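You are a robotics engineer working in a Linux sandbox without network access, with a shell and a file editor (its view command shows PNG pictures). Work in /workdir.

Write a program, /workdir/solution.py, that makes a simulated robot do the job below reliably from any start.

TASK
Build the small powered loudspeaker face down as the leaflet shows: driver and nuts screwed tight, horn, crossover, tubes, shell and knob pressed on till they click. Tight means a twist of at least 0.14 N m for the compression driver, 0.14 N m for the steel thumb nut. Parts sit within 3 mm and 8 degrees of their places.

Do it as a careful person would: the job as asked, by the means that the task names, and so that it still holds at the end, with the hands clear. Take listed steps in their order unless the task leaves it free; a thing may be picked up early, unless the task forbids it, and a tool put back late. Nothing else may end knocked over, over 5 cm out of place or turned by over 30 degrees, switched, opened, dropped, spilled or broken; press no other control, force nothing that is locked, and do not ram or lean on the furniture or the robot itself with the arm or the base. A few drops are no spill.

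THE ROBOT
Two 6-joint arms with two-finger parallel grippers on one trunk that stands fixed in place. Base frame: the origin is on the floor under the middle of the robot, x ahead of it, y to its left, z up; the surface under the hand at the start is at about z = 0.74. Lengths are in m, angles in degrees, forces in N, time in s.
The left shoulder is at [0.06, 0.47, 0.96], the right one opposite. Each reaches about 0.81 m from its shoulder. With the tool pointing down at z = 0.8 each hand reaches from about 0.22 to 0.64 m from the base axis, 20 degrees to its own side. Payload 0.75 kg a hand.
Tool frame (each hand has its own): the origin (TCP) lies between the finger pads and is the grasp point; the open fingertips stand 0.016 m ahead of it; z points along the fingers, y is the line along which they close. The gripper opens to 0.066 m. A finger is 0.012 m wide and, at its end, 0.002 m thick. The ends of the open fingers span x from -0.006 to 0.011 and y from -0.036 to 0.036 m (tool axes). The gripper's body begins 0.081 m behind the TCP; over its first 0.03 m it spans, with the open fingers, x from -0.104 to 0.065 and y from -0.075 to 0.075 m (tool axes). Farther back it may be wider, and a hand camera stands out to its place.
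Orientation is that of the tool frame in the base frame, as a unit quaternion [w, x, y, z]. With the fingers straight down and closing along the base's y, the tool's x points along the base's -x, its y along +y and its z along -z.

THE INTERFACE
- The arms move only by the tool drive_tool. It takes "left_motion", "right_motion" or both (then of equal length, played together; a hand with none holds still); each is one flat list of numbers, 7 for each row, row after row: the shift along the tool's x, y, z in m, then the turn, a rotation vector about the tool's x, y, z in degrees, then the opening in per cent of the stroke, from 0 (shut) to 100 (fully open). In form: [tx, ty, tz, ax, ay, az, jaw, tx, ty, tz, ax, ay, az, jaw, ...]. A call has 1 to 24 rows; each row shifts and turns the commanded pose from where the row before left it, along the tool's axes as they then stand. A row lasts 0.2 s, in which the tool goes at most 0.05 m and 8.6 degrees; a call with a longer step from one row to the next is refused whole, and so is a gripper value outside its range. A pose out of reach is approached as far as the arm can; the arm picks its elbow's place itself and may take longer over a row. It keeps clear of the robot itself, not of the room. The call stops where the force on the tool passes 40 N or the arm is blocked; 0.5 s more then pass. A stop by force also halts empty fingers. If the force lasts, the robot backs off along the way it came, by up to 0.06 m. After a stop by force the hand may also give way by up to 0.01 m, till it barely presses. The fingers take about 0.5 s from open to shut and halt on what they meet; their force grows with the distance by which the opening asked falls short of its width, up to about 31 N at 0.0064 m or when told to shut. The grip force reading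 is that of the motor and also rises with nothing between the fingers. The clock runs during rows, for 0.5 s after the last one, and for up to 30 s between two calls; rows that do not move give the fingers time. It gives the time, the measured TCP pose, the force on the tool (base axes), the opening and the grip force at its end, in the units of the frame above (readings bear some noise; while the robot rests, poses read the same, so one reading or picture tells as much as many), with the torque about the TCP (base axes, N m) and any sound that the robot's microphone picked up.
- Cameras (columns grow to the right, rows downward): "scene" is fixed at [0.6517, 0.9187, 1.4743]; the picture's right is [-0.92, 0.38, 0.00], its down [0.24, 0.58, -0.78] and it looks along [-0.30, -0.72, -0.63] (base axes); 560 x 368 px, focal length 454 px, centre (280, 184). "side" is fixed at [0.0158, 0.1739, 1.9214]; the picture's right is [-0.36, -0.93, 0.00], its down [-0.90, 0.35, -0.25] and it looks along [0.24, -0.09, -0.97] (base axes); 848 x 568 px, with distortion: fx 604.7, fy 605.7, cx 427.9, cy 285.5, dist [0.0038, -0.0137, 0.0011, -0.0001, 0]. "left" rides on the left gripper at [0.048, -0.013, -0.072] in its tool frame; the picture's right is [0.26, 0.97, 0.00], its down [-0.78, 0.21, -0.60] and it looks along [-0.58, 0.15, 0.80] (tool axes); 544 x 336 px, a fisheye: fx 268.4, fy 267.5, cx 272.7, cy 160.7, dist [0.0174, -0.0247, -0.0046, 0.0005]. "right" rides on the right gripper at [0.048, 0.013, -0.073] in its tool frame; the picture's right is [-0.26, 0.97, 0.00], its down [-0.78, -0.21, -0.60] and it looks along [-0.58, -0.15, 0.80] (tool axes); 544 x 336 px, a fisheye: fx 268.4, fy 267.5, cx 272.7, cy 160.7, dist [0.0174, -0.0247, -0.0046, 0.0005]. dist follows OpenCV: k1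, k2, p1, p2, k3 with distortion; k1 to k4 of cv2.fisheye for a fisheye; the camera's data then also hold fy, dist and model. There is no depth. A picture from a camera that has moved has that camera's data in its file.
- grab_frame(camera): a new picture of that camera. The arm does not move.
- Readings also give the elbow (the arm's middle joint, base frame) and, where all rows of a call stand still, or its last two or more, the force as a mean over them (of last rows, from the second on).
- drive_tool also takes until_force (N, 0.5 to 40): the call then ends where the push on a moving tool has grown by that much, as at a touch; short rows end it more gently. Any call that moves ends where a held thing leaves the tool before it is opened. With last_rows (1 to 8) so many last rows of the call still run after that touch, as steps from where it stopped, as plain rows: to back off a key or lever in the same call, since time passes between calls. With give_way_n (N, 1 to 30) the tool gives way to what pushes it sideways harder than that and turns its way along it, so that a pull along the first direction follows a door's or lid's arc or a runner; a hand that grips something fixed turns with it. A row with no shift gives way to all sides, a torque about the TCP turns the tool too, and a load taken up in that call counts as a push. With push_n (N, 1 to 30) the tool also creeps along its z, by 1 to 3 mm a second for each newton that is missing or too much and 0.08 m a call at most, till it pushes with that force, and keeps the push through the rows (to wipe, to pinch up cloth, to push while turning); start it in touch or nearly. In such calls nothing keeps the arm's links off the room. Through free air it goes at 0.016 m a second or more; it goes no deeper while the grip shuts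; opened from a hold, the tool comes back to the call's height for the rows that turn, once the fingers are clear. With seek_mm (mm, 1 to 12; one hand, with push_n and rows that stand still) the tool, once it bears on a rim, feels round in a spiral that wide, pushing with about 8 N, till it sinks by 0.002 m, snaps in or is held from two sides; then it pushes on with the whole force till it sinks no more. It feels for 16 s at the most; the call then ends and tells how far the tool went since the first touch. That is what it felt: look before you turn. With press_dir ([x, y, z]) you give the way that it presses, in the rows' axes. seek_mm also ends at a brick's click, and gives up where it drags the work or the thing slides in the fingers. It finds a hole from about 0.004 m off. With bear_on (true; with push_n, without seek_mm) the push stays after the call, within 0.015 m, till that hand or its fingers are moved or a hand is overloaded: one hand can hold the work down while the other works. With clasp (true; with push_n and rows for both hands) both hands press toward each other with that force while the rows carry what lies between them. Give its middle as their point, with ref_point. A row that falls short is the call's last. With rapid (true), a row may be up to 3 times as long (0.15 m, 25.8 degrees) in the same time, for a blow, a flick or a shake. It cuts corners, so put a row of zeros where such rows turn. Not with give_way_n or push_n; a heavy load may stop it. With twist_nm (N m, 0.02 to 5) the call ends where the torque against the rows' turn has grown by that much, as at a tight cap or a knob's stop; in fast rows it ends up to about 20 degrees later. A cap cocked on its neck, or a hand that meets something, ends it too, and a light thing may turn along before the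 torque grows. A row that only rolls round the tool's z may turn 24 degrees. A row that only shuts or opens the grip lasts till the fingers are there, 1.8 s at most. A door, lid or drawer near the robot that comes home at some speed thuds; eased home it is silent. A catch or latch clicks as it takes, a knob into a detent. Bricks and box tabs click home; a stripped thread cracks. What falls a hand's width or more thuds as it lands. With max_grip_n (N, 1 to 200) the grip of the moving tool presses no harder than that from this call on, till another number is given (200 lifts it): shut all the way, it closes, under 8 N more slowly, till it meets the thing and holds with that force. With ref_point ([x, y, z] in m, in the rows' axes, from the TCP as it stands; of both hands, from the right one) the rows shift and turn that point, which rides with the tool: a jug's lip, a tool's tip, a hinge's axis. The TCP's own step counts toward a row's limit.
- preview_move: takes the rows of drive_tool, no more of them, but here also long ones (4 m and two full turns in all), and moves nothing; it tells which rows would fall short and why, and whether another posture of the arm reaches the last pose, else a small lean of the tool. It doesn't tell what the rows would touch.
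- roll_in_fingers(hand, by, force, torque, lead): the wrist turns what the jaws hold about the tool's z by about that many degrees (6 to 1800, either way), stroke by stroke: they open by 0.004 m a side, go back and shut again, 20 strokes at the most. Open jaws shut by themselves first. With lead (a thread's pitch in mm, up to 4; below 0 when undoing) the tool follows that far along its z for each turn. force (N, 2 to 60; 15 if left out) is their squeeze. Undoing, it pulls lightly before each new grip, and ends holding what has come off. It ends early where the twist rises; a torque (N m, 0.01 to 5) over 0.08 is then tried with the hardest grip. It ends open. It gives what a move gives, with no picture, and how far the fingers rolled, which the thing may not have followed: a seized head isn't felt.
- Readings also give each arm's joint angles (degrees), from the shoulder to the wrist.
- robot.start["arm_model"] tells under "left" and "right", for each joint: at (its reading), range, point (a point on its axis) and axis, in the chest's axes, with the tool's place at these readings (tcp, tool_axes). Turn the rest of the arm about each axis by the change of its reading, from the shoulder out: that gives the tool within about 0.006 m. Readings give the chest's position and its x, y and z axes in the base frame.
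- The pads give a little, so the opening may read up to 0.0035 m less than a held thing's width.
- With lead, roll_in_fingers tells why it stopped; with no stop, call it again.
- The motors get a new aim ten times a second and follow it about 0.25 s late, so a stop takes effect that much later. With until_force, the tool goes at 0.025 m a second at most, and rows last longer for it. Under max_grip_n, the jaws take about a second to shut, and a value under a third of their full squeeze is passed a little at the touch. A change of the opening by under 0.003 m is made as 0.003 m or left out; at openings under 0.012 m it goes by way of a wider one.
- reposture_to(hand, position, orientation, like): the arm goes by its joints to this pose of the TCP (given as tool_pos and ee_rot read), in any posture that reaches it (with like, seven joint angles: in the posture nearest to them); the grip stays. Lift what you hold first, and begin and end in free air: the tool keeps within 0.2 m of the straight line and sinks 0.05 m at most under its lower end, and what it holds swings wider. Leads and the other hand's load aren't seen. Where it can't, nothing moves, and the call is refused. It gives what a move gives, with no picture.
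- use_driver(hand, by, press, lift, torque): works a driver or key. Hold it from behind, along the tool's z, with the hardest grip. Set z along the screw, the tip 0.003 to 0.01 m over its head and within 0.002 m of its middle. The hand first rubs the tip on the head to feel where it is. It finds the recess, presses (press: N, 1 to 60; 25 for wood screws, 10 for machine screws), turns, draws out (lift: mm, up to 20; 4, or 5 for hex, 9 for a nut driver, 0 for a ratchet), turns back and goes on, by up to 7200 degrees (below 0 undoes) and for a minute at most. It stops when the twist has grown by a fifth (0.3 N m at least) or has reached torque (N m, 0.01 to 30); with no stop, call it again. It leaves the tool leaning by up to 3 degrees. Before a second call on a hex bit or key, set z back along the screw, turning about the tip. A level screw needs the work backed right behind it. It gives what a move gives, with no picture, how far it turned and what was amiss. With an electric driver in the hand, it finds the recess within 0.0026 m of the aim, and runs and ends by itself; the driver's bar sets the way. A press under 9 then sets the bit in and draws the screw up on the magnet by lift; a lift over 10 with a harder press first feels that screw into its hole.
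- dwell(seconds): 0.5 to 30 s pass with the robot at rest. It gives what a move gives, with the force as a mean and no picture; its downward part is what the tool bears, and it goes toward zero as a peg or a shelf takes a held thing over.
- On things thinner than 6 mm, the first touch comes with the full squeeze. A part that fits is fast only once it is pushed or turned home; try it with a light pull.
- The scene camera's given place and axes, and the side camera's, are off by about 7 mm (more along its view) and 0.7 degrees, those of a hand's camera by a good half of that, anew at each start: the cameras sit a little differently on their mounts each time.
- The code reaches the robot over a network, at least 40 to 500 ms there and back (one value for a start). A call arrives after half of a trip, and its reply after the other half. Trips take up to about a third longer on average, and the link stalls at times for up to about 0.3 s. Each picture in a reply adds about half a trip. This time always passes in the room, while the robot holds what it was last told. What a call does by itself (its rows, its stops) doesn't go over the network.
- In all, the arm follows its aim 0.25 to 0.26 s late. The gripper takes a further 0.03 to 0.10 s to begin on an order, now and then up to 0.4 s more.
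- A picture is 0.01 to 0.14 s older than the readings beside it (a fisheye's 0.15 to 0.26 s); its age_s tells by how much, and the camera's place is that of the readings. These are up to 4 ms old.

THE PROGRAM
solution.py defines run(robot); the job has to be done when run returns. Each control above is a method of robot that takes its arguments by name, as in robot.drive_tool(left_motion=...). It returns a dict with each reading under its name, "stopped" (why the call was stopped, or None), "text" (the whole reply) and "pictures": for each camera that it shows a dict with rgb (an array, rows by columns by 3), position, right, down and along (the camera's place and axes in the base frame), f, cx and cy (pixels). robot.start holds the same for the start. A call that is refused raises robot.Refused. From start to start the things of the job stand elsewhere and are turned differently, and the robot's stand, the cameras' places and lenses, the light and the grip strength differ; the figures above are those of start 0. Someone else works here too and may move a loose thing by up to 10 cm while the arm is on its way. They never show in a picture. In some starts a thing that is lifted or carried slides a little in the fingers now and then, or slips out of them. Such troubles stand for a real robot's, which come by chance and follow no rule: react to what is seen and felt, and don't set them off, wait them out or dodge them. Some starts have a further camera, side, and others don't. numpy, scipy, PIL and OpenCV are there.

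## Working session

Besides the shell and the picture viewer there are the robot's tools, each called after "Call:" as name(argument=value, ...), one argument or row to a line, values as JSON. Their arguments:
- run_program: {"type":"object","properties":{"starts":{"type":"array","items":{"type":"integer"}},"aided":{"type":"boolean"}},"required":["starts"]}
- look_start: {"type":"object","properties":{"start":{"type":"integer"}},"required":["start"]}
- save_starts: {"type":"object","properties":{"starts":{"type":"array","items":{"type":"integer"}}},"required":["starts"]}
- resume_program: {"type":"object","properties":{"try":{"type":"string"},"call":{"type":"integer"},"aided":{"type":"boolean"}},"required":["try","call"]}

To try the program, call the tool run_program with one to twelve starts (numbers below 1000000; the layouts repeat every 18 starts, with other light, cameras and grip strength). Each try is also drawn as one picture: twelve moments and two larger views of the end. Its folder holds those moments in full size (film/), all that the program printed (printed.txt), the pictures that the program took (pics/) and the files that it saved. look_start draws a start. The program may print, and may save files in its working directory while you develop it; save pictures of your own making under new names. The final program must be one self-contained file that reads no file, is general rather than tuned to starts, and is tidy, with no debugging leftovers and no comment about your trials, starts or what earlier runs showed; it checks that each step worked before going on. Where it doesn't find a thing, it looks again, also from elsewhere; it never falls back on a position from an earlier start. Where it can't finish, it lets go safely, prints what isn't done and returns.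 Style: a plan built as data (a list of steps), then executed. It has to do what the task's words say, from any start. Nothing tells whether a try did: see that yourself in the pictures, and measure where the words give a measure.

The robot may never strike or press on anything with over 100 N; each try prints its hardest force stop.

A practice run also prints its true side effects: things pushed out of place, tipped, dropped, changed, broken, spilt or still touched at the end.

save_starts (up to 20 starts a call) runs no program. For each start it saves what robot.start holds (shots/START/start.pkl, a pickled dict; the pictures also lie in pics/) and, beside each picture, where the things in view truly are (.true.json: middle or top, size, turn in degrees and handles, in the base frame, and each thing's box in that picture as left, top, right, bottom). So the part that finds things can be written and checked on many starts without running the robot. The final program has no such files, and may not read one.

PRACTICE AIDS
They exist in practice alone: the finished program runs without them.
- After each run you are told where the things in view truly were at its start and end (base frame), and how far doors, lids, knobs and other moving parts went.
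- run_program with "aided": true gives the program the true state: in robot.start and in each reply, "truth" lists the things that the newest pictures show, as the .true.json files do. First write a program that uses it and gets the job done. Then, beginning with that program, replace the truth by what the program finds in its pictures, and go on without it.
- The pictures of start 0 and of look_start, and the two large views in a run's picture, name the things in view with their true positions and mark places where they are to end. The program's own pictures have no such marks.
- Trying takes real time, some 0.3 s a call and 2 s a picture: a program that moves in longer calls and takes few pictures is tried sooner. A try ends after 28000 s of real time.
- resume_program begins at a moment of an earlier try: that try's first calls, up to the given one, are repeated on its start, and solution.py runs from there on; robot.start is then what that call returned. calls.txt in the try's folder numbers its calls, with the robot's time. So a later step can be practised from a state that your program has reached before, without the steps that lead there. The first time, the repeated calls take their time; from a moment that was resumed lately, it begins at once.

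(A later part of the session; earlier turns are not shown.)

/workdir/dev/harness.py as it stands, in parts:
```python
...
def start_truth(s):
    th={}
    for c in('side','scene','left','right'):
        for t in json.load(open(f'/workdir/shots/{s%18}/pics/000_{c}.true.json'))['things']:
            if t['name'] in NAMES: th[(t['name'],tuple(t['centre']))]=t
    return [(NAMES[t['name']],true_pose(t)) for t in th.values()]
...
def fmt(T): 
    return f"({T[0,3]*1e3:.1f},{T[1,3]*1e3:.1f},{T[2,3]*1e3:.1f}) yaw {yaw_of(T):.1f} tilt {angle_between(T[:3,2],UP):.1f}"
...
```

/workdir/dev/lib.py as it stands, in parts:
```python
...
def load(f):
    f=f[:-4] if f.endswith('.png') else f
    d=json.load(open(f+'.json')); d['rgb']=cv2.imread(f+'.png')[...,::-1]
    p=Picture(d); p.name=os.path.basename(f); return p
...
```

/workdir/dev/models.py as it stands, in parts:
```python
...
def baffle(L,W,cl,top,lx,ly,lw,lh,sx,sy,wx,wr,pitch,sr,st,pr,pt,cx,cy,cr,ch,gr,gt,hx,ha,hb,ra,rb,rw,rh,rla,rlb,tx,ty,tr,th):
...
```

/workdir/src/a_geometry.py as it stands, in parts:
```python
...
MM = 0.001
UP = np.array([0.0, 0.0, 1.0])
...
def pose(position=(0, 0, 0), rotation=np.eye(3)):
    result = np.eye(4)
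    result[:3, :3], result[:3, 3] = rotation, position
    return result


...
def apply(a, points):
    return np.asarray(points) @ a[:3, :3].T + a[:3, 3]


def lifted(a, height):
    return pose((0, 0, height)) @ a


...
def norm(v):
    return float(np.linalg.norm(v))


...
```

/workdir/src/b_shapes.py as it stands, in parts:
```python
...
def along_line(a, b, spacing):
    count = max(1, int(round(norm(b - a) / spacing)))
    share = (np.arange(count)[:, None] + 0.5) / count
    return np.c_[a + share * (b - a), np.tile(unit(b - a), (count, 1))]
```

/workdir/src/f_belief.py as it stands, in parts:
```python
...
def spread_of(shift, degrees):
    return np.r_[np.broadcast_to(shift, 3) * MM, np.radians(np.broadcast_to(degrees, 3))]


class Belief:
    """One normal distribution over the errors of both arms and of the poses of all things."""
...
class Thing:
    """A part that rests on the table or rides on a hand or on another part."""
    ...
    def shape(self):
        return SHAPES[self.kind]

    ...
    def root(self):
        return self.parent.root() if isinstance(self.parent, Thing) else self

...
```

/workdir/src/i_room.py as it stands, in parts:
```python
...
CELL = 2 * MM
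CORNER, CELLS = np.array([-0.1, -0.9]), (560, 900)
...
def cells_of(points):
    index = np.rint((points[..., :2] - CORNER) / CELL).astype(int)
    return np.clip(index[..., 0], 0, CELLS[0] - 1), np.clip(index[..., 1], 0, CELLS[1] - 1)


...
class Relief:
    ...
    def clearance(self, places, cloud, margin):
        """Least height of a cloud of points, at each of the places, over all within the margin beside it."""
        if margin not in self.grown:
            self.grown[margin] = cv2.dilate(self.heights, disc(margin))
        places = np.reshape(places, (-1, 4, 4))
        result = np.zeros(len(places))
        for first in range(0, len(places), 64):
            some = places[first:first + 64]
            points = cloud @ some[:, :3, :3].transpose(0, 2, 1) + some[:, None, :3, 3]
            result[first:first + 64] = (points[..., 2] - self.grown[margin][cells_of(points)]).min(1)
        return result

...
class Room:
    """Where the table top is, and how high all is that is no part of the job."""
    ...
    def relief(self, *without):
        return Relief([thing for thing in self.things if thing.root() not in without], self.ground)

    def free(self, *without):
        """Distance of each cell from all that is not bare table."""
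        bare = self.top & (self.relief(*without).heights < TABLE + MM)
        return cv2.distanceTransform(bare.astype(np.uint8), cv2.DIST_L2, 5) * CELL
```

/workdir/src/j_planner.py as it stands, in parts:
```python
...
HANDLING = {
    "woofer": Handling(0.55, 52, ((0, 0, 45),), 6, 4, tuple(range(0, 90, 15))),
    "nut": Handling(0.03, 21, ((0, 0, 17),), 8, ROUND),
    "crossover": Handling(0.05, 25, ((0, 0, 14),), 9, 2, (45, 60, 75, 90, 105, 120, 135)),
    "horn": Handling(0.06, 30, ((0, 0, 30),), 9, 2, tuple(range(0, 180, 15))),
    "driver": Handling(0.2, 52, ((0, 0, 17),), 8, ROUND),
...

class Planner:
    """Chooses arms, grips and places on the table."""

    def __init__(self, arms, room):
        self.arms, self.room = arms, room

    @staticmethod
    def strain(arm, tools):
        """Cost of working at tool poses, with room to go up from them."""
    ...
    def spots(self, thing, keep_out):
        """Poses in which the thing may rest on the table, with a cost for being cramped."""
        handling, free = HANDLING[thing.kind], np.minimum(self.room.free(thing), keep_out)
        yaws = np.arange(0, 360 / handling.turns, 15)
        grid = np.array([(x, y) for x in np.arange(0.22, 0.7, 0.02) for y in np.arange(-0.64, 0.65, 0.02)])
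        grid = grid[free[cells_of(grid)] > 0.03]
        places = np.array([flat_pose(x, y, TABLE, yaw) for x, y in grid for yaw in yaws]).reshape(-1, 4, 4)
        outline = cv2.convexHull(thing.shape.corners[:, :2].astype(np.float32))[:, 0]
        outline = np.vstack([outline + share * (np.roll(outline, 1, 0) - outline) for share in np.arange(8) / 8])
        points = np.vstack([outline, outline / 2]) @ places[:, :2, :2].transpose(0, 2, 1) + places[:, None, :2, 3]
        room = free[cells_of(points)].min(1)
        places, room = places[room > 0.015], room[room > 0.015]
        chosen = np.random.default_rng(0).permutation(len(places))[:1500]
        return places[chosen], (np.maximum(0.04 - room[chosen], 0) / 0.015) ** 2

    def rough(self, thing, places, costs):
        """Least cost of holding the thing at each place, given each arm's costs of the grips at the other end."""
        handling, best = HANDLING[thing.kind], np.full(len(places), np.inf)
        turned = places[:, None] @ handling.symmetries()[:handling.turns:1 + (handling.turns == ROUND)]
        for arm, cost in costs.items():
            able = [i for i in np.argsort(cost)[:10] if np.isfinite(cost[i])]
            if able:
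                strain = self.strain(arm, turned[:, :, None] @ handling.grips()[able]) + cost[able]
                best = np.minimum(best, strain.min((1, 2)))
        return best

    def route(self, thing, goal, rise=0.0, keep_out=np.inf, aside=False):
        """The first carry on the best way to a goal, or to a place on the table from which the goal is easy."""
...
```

```bash
cd /workdir; cat >> src/j_planner.py <<'E'

    def upright(self, points):
        """Least cost of a tool that points straight down at each point, with room above it."""
        tools = np.tile(pose(rotation=DOWN), (len(points), 1, 1))
        tools[:, :3, 3] = points + 0.02 * UP
        stretch = np.min([arm.kinematics.stretch(tools) for arm in self.arms], 0)
        return np.where(stretch < REACH - 4 * MM, (np.maximum(stretch - 0.565, 0) / 0.015) ** 2, np.inf)

    def stations(self, baffle, steps):
        """Places for the baffle from which all steps can be done, best first, each with the things in its way."""
        here, loose = baffle.pose(), [t for t in self.room.things if t.root() is not baffle]
        shifts = np.array(list(itertools.product(np.arange(-0.26, 0.1, 0.01), np.arange(-0.16, 0.17, 0.01),
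                                                 np.arange(-45, 46, 7.5))))
        places = slid(here, shifts)
        cost = 8 * np.hypot(*shifts[:, :2].T) + np.abs(shifts[:, 2]) / 30
        for step in steps:
            sites = (places @ step.nominal())[:, :3, 3]
            if step.twist:
                cost += 0.6 * self.upright(sites + (0, 0, 0.025))
        outline = outline_of(baffle)
        inside = cv2.distanceTransform(self.room.top.astype(np.uint8), cv2.DIST_L2, 5) * CELL
        core = inside[cells_of(apply_all(places, outline * (0.85, 0.72, 0)))].min(1)
        cost += np.where(core > 0, np.maximum(0.035 - core, 0) / 0.012, np.inf)
        cost[self.room.ground[cells_of(apply_all(places, outline * (1.2, 1.25, 0)))].max(1) > TABLE + MM] = np.inf
        able = np.flatnonzero(np.isfinite(cost))
        shifts, places, cost, blocked = shifts[able], places[able], cost[able], {}
        for thing in loose:
            points = apply(thing.pose(), outline_of(thing))
            gaps = [gap_to(baffle, slid(here, share * shifts), points) for share in (0, 0.3, 0.65, 1)]
            blocked[thing] = np.min(gaps[1:], 0) < np.minimum(0.012, gaps[0] - 3 * MM)
            size = norm(np.ptp(thing.shape.corners, axis=0))
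            cost += np.where(blocked[thing], 1 + 20 * size, np.maximum(0.3 * size - 0.04 - gaps[-1], 0) / 0.015)
        best = np.argsort(cost)[:200]
        for step in steps:
            for thing in [t for t in loose if t.kind == step.kind and HANDLING[t.kind].mass > 0.22]:
                arm = min(self.arms, key=lambda a: a.kinematics.stretch(thing.pose()))
                grips = np.zeros(len(HANDLING[thing.kind].grips()))
                cost[best] += 0.5 * np.minimum(self.rough(thing, places[best] @ step.nominal(), {arm: grips}, 99), 20)
        return [(places[i], [t for t in loose if blocked[t][i]], cost[i]) for i in best[np.argsort(cost[best])]]
E
python3 - <<'E'
def sub(f,a,b,n=1):
    s=open(f).read(); assert a in s,(f,a); open(f,'w').write(s.replace(a,b,n))
f='src/j_planner.py'
sub(f,'''class Planner:''','''def outline_of(thing):
    """Points round the thing as it is seen from above when it stands, in its own frame."""
    hull = np.pad(cv2.convexHull(thing.shape.corners[:, :2].astype(np.float32))[:, 0], ((0, 0), (0, 1)))
    if abs(thing.pose()[2, 2]) < 0.7:
        return thing.shape.corners
    return np.vstack([along_line(a, b, 0.015)[:, :3] for a, b in zip(hull, np.roll(hull, 1, 0))] + [hull])


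def slid(place, shifts):
    """A pose after each of some shifts in x, y and degrees about its own upright."""
    places = np.tile(place, (len(shifts), 1, 1))
    places[:, :3, :3] = Rotation.from_euler("z", shifts[:, 2:], degrees=True).as_matrix() @ place[:3, :3]
    places[:, :2, 3] += shifts[:, :2]
    return places


def gap_to(thing, places, points):
    """Least level distance of some points from an oblong thing at each of the places."""
    local = (points[:, :2] - places[:, None, :2, 3]) @ places[:, :2, :2]
    return np.linalg.norm(np.maximum(np.abs(local) - thing.shape.corners[:, :2].max(0), 0), axis=-1).min(1)


class Planner:''')
sub(f,'''        outline = cv2.convexHull(thing.shape.corners[:, :2].astype(np.float32))[:, 0]
        outline = np.vstack([outline + share * (np.roll(outline, 1, 0) - outline) for share in np.arange(8) / 8])
        points = np.vstack([outline, outline / 2]) @ places[:, :2, :2].transpose(0, 2, 1) + places[:, None, :2, 3]
        room = free[cells_of(points)].min(1)
''','''        outline = outline_of(thing) * (1, 1, 0)
        room = free[cells_of(apply_all(places, np.vstack([outline, outline / 2])))].min(1)
''')
sub(f,'''def rough(self, thing, places, costs):''','''def rough(self, thing, places, costs, most=10):''')
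sub(f,'''np.argsort(cost)[:10] if''','''np.argsort(cost)[:most] if''')
sub('src/a_geometry.py','''def lifted(a, height):''','''def apply_all(places, points):
    return points @ places[:, :3, :3].transpose(0, 2, 1) + places[:, None, :3, 3]


def lifted(a, height):''')
sub('src/i_room.py','''            some = places[first:first + 64]
            points = cloud @ some[:, :3, :3].transpose(0, 2, 1) + some[:, None, :3, 3]
''','''            points = apply_all(places[first:first + 64], cloud)
''')
E
cat > src/k_plan.py <<'E'
# ---------------------------------------------------------------- the plan

@dataclass(frozen=True)
class Step:
    """A part goes to a site on another part, in mm; it first meets that part when it is rise above the site."""
    name: str
    kind: str
    base: str
    site: tuple
    rise: float
    push: float = 0.0
    twist: float = 0.0
    thread: float = 0.0

    def local(self):
        return pose(np.array(self.site) * MM)

    def nominal(self):
        """The site in the baffle's frame."""
        below = [step for step in PLAN if step.kind == self.base]
        return below[0].nominal() @ self.local() if below else self.local()


PLAN = [
    Step("woofer", "woofer", "baffle", (-68, 0, 20), 18),
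    Step("first woofer nut", "nut", "baffle", (-118, -50, 23.5), 15, twist=0.14, thread=5.5),
    Step("second woofer nut", "nut", "baffle", (-18, 50, 23.5), 15, twist=0.14, thread=5.5),
    Step("crossover", "crossover", "baffle", (24, 0, 24.5), 8, push=25),
    Step("horn", "horn", "baffle", (88, 0, 19), 7, push=25),
    Step("compression driver", "driver", "horn", (0, 0, 36), 9, twist=0.14, thread=5),
    Step("first port tube", "tube", "baffle", (100, 64, 19), 7, push=25),
    Step("second port tube", "tube", "baffle", (100, -64, 19), 7, push=25),
    Step("rear shell", "shell", "baffle", (0, 0, 19), 7, push=28),
    Step("amplifier plate", "amplifier", "shell", (0, 0, 80.3), 18),
    Step("first plate nut", "nut", "shell", (-77, 0, 95.3), 15, twist=0.14, thread=5.5),
    Step("second plate nut", "nut", "shell", (77, 0, 95.3), 15, twist=0.14, thread=5.5),
    Step("volume knob", "knob", "amplifier", (37.5, 26.7, 16), 8, push=20),
]
E
cat >> dev/harness.py <<'E'
def true_room(room,things):
    b=[t for t in things if t.kind=='baffle'][0].pose()
    X,Y=np.meshgrid(CORNER[0]+CELL*np.arange(CELLS[0]),CORNER[1]+CELL*np.arange(CELLS[1]),indexing='ij')
    room.top=(X>max(b[0,3]-.255,.19))&(X<b[0,3]+.3)&(Y>-.54)&(Y<.66)
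    lx=b[0,3]+.165
    room.ground=np.maximum(room.ground,np.where((X>lx)&(abs(Y-b[1,3])<.28),np.minimum(.745+(X-lx)*1.4,1.01),0)).astype(np.float32)
    room.top&=room.ground<.741
def show_room(room,f=None,extra=()):
    h=room.relief().heights; im=cv2.applyColorMap(np.clip((h-.74)/.13*255,0,255).astype(np.uint8),cv2.COLORMAP_TURBO)
    im[(h<.741)&room.top]=(200,230,200)
    for t,T in extra:
        p=apply(T,outline_of(t)); im[cells_of(p)]=0; cv2.polylines(im,[cv2.convexHull(np.stack(cells_of(p)[::-1],1).astype(np.int32))],True,(0,0,0))
    im=im[130:450,150:800][::-1,::-1].copy()
    if f: cv2.imwrite(f,im)
    return im
E
cat > dev/p1.py <<'E'
from harness import *
class Fake: pass
ims=[]
for s in (0,1,2,3,4,5,7,8,9,10,11,12,16,17):
    r=Fake(); r.start=pickle.load(open(f'/workdir/shots/{s}/start.pkl','rb'))
    B=Belief(); arms=[Arm(r,B,h) for h in('left','right')]
    things=[Thing(B,k,T,spread_of(1,1)) for k,T in start_truth(s)]
    room=Room(things); true_room(room,things); P=Planner(arms,room); b=[t for t in things if t.kind=='baffle'][0]
    t0=time.time(); st=P.stations(b,PLAN); t1=time.time()
    if not st: print(s,'none'); continue
    T,way,c=st[0]; w=[t for t in things if t.kind=='woofer'][0]
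    leg=P.route(w,b.pose()@PLAN[0].local(),.02); t2=time.time()
    print(s,len(things),fmt(b.pose()),'->',fmt(T),[t.kind for t in way],'%.1f'%c,'| woofer',leg and (leg.arm.hand,round(leg.cost,1),leg.last),'%.1f %.1f'%(t1-t0,t2-t1))
    ims.append(show_room(room,None,[(b,T)]))
cv2.imwrite('/workdir/view/a.png',np.vstack([np.hstack(ims[i:i+3]) for i in range(0,12,3)]))
E
cd dev; python3 p1.py
```

```text
0 14 (440.0,80.0,740.0) yaw -90.0 tilt 0.0 -> (380.0,50.0,740.0) yaw -67.5 tilt 0.0 ['horn', 'nut'] 10.4 | woofer ('right', np.float64(8.8), True) 0.5 1.1
1 14 (440.0,30.0,740.0) yaw -90.0 tilt 0.0 -> (410.0,30.0,740.0) yaw -82.5 tilt 0.0 [] 5.7 | woofer ('right', np.float64(4.5), True) 0.4 0.2
2 14 (500.0,69.0,740.0) yaw -91.0 tilt 0.0 -> (380.0,59.0,740.0) yaw -91.0 tilt 0.0 ['tube', 'nut', 'knob'] 10.2 | woofer ('right', np.float64(44.3), False) 0.6 0.8
3 14 (505.0,46.0,740.0) yaw -84.0 tilt 0.0 -> (415.0,16.0,740.0) yaw -76.5 tilt 0.0 ['tube'] 5.7 | woofer ('right', np.float64(44.7), False) 0.5 0.8
4 14 (490.0,130.0,740.0) yaw -90.0 tilt 0.0 -> (380.0,110.0,740.0) yaw -75.0 tilt 0.0 ['nut', 'nut', 'knob'] 11.5 | woofer ('right', np.float64(44.8), False) 0.5 0.6
5 14 (608.0,85.0,740.0) yaw -95.0 tilt 0.0 -> (428.0,45.0,740.0) yaw -87.5 tilt 0.0 ['tube', 'nut', 'nut', 'nut', 'nut'] 19.8 | woofer ('right', np.float64(46.7), False) 0.2 0.3
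7 14 (552.0,135.0,740.0) yaw -96.0 tilt 0.0 -> (542.0,275.0,740.0) yaw -96.0 tilt 0.0 ['shell'] 29.9 | woofer ('right', np.float64(46.5), False) 0.4 0.3
8 14 (421.0,38.0,740.0) yaw -85.0 tilt 0.0 -> (401.0,28.0,740.0) yaw -85.0 tilt 0.0 [] 2.0 | woofer ('right', np.float64(4.1), True) 0.3 0.2
9 14 (509.0,124.0,740.0) yaw -94.0 tilt 0.0 -> (489.0,194.0,740.0) yaw -94.0 tilt 0.0 [] 20.6 | woofer ('right', np.float64(46.4), False) 0.4 0.4
10 14 (470.0,97.0,740.0) yaw -87.0 tilt 0.0 -> (390.0,97.0,740.0) yaw -87.0 tilt 0.0 ['driver', 'nut', 'nut'] 20.8 | woofer ('right', np.float64(44.2), False) 0.4 0.9
11 14 (445.0,45.0,740.0) yaw -100.0 tilt 0.0 -> (415.0,25.0,740.0) yaw -85.0 tilt 0.0 [] 3.7 | woofer ('right', np.float64(5.8), True) 0.4 0.2
12 14 (493.0,87.0,740.0) yaw -92.0 tilt 0.0 -> (343.0,67.0,740.0) yaw -92.0 tilt 0.0 ['tube', 'nut', 'nut', 'nut', 'knob'] 13.7 | woofer ('right', np.float64(45.1), False) 0.4 0.7
16 14 (523.0,73.0,740.0) yaw -88.0 tilt 0.0 -> (403.0,33.0,740.0) yaw -73.0 tilt 0.0 ['tube', 'nut', 'nut'] 9.3 | woofer None 0.3 0.2
17 14 (561.0,135.0,740.0) yaw -106.0 tilt 0.0 -> (451.0,135.0,740.0) yaw -113.5 tilt 0.0 ['nut'] 24.2 | woofer ('right', np.float64(46.5), False) 0.4 0.4
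```

View /workdir/view/a.png

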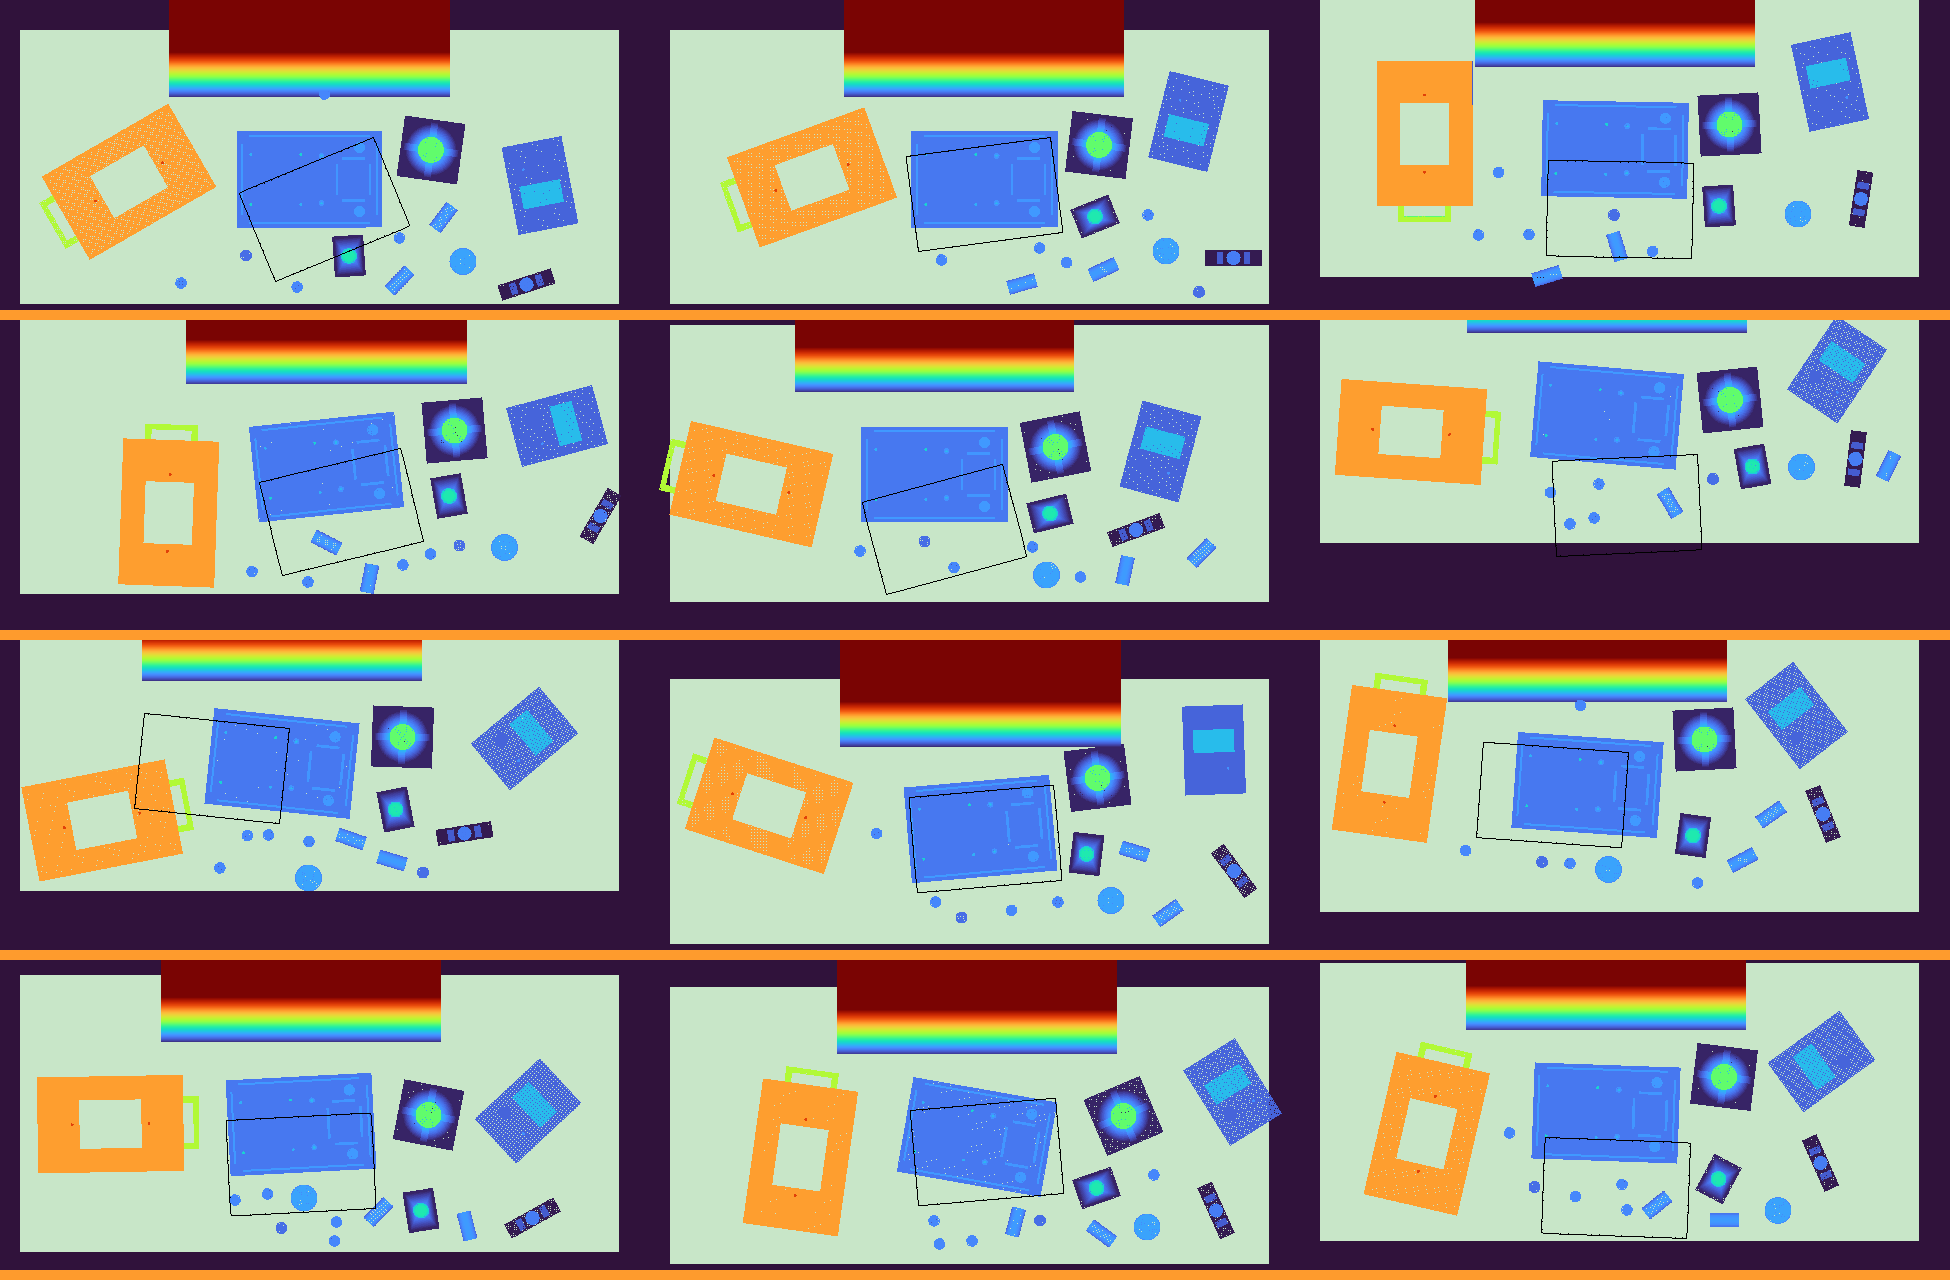

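```bash
cd /workdir; python3 - <<'E'
def sub(f,a,b,n=1):
    s=open(f).read(); assert a in s,(f,a); open(f,'w').write(s.replace(a,b,n))
f='src/j_planner.py'
s=open(f).read(); s=s[:s.index('    def stations(')]+'''    def effort(self, baffle, places, steps):
        """How awkward the steps are with the baffle at each of some places."""
        cost = np.zeros(len(places))
        for step in sorted(steps, key=lambda step: not step.twist):
            able = np.flatnonzero(np.isfinite(cost))
            sites = places[able] @ step.nominal()
            if step.twist:
                cost[able] += 0.6 * self.upright(sites[:, :3, 3] + 0.025 * UP)
            elif HANDLING[step.kind].mass > 0.1:
                thing = next(t for t in self.room.things if t.kind == step.kind)
                arm = min(self.arms, key=lambda a: a.kinematics.stretch(thing.pose()))
                any_grip = np.zeros(len(HANDLING[step.kind].grips()))
                cost[able] += 0.8 * self.rough(thing, lifted(sites, step.rise * MM), {arm: any_grip}, len(any_grip))
        return cost

    def station(self, baffle, steps):
        """The best place for the baffle from which the steps can be done, and the things in its way."""
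        here, outline = baffle.pose(), outline_of(baffle)
        shifts = np.array(list(itertools.product(np.arange(-0.264, 0.1, 0.012), np.arange(-0.195, 0.2, 0.015),
                                                 np.arange(-40, 41, 10))))
        places = slid(here, shifts)
        inside = cv2.distanceTransform(self.room.top.astype(np.uint8), cv2.DIST_L2, 5) * CELL
        core = inside[cells_of(apply_all(places, outline * (0.85, 0.72, 0)))].min(1)
        able = (core > 0) & (self.room.ground[cells_of(apply_all(places, outline * (1.2, 1.25, 0)))].max(1) < TABLE + MM)
        cost = 8 * np.hypot(*shifts[:, :2].T) + np.abs(shifts[:, 2]) / 30 + np.maximum(0.035 - core, 0) / 0.012
        cost[able] += self.effort(baffle, places[able], steps)
        able &= np.isfinite(cost)
        if not able.any():
            return self.station(baffle, steps[:-1]) if len(steps) > 1 else (None, [])
        shifts, places, cost, blocked = shifts[able], places[able], cost[able], {}
        for thing in [t for t in self.room.things if t.root() is not baffle]:
            points = apply(thing.pose(), outline_of(thing))
            gaps = [gap_to(baffle, slid(here, share * shifts), points) for share in (0, 0.3, 0.65, 1)]
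            blocked[thing] = np.min(gaps[1:], 0) < np.minimum(0.012, gaps[0] - 3 * MM)
            size = norm(np.ptp(thing.shape.corners, axis=0))
            cost += np.where(blocked[thing], 0.5 + 20 * size, np.maximum(0.3 * size - 0.05 - gaps[-1], 0) / 0.015)
        best = np.argmin(cost)
        return places[best], [thing for thing in blocked if blocked[thing][best]]
'''
s=s.replace("def effort(self, baffle, places, steps)","def effort(self, places, steps)").replace("self.effort(baffle, places[able]","self.effort(places[able]")
open(f,'w').write(s)
sub('dev/p1.py',"st=P.stations(b,PLAN); t1=time.time()\n    if not st: print(s,'none'); continue\n    T,way,c=st[0];","T,way=P.station(b,PLAN); t1=time.time(); c=P.effort(T[None],PLAN)[0];")
sub('dev/p1.py',"leg=P.route(w,b.pose()@PLAN[0].local(),.02)","leg=P.route(w,T@PLAN[0].local(),.02)")
E
cd dev; python3 p1.py
```

```text
0 14 (440.0,80.0,740.0) yaw -90.0 tilt 0.0 -> (356.0,50.0,740.0) yaw -80.0 tilt 0.0 ['horn', 'nut', 'knob'] 2.4 | woofer ('right', np.float64(2.6), True) 0.7 0.2
1 14 (440.0,30.0,740.0) yaw -90.0 tilt 0.0 -> (416.0,30.0,740.0) yaw -80.0 tilt 0.0 [] 3.7 | woofer ('right', np.float64(3.0), True) 0.5 0.2
2 14 (500.0,69.0,740.0) yaw -91.0 tilt 0.0 -> (380.0,54.0,740.0) yaw -91.0 tilt 0.0 ['tube', 'nut', 'knob'] 5.0 | woofer ('right', np.float64(3.7), True) 0.7 0.1
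3 14 (505.0,46.0,740.0) yaw -84.0 tilt 0.0 -> (409.0,16.0,740.0) yaw -74.0 tilt 0.0 ['tube', 'nut'] 2.3 | woofer ('right', np.float64(1.9), True) 0.8 0.1
4 14 (490.0,130.0,740.0) yaw -90.0 tilt 0.0 -> (370.0,100.0,740.0) yaw -70.0 tilt 0.0 ['nut', 'nut', 'knob'] 5.1 | woofer ('right', np.float64(6.0), True) 0.7 0.1
5 14 (608.0,85.0,740.0) yaw -95.0 tilt 0.0 -> (440.0,-110.0,740.0) yaw -85.0 tilt 0.0 ['woofer', 'horn', 'tube', 'nut', 'nut', 'knob'] 4.0 | woofer ('right', np.float64(2.9), True) 0.3 0.1
7 14 (552.0,135.0,740.0) yaw -96.0 tilt 0.0 -> (408.0,30.0,740.0) yaw -86.0 tilt 0.0 ['woofer', 'horn', 'driver', 'tube', 'tube', 'nut', 'nut', 'nut'] 3.6 | woofer ('right', np.float64(2.7), True) 0.6 0.1
8 14 (421.0,38.0,740.0) yaw -85.0 tilt 0.0 -> (385.0,23.0,740.0) yaw -85.0 tilt 0.0 ['nut'] 2.2 | woofer ('right', np.float64(2.2), True) 0.4 0.2
9 14 (509.0,124.0,740.0) yaw -94.0 tilt 0.0 -> (365.0,79.0,740.0) yaw -84.0 tilt 0.0 ['horn', 'driver', 'nut', 'knob'] 5.9 | woofer ('right', np.float64(4.4), True) 0.8 0.1
10 14 (470.0,97.0,740.0) yaw -87.0 tilt 0.0 -> (410.0,37.0,740.0) yaw -77.0 tilt 0.0 ['woofer', 'driver', 'nut'] 3.5 | woofer ('right', np.float64(3.0), True) 0.7 0.2
11 14 (445.0,45.0,740.0) yaw -100.0 tilt 0.0 -> (409.0,30.0,740.0) yaw -80.0 tilt 0.0 ['nut'] 2.9 | woofer ('right', np.float64(2.8), True) 0.6 0.2
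12 14 (493.0,87.0,740.0) yaw -92.0 tilt 0.0 -> (361.0,72.0,740.0) yaw -82.0 tilt 0.0 ['tube', 'nut', 'nut', 'nut', 'knob'] 4.7 | woofer ('right', np.float64(3.6), True) 0.7 0.1
16 14 (523.0,73.0,740.0) yaw -88.0 tilt 0.0 -> (391.0,28.0,740.0) yaw -68.0 tilt 0.0 ['tube', 'nut', 'nut'] 1.7 | woofer ('right', np.float64(1.7), True) 0.5 0.1
17 14 (561.0,135.0,740.0) yaw -106.0 tilt 0.0 -> (405.0,15.0,740.0) yaw -76.0 tilt 0.0 ['horn', 'tube', 'nut', 'nut', 'nut'] 2.2 | woofer ('right', np.float64(2.4), True) 0.4 0.1
```

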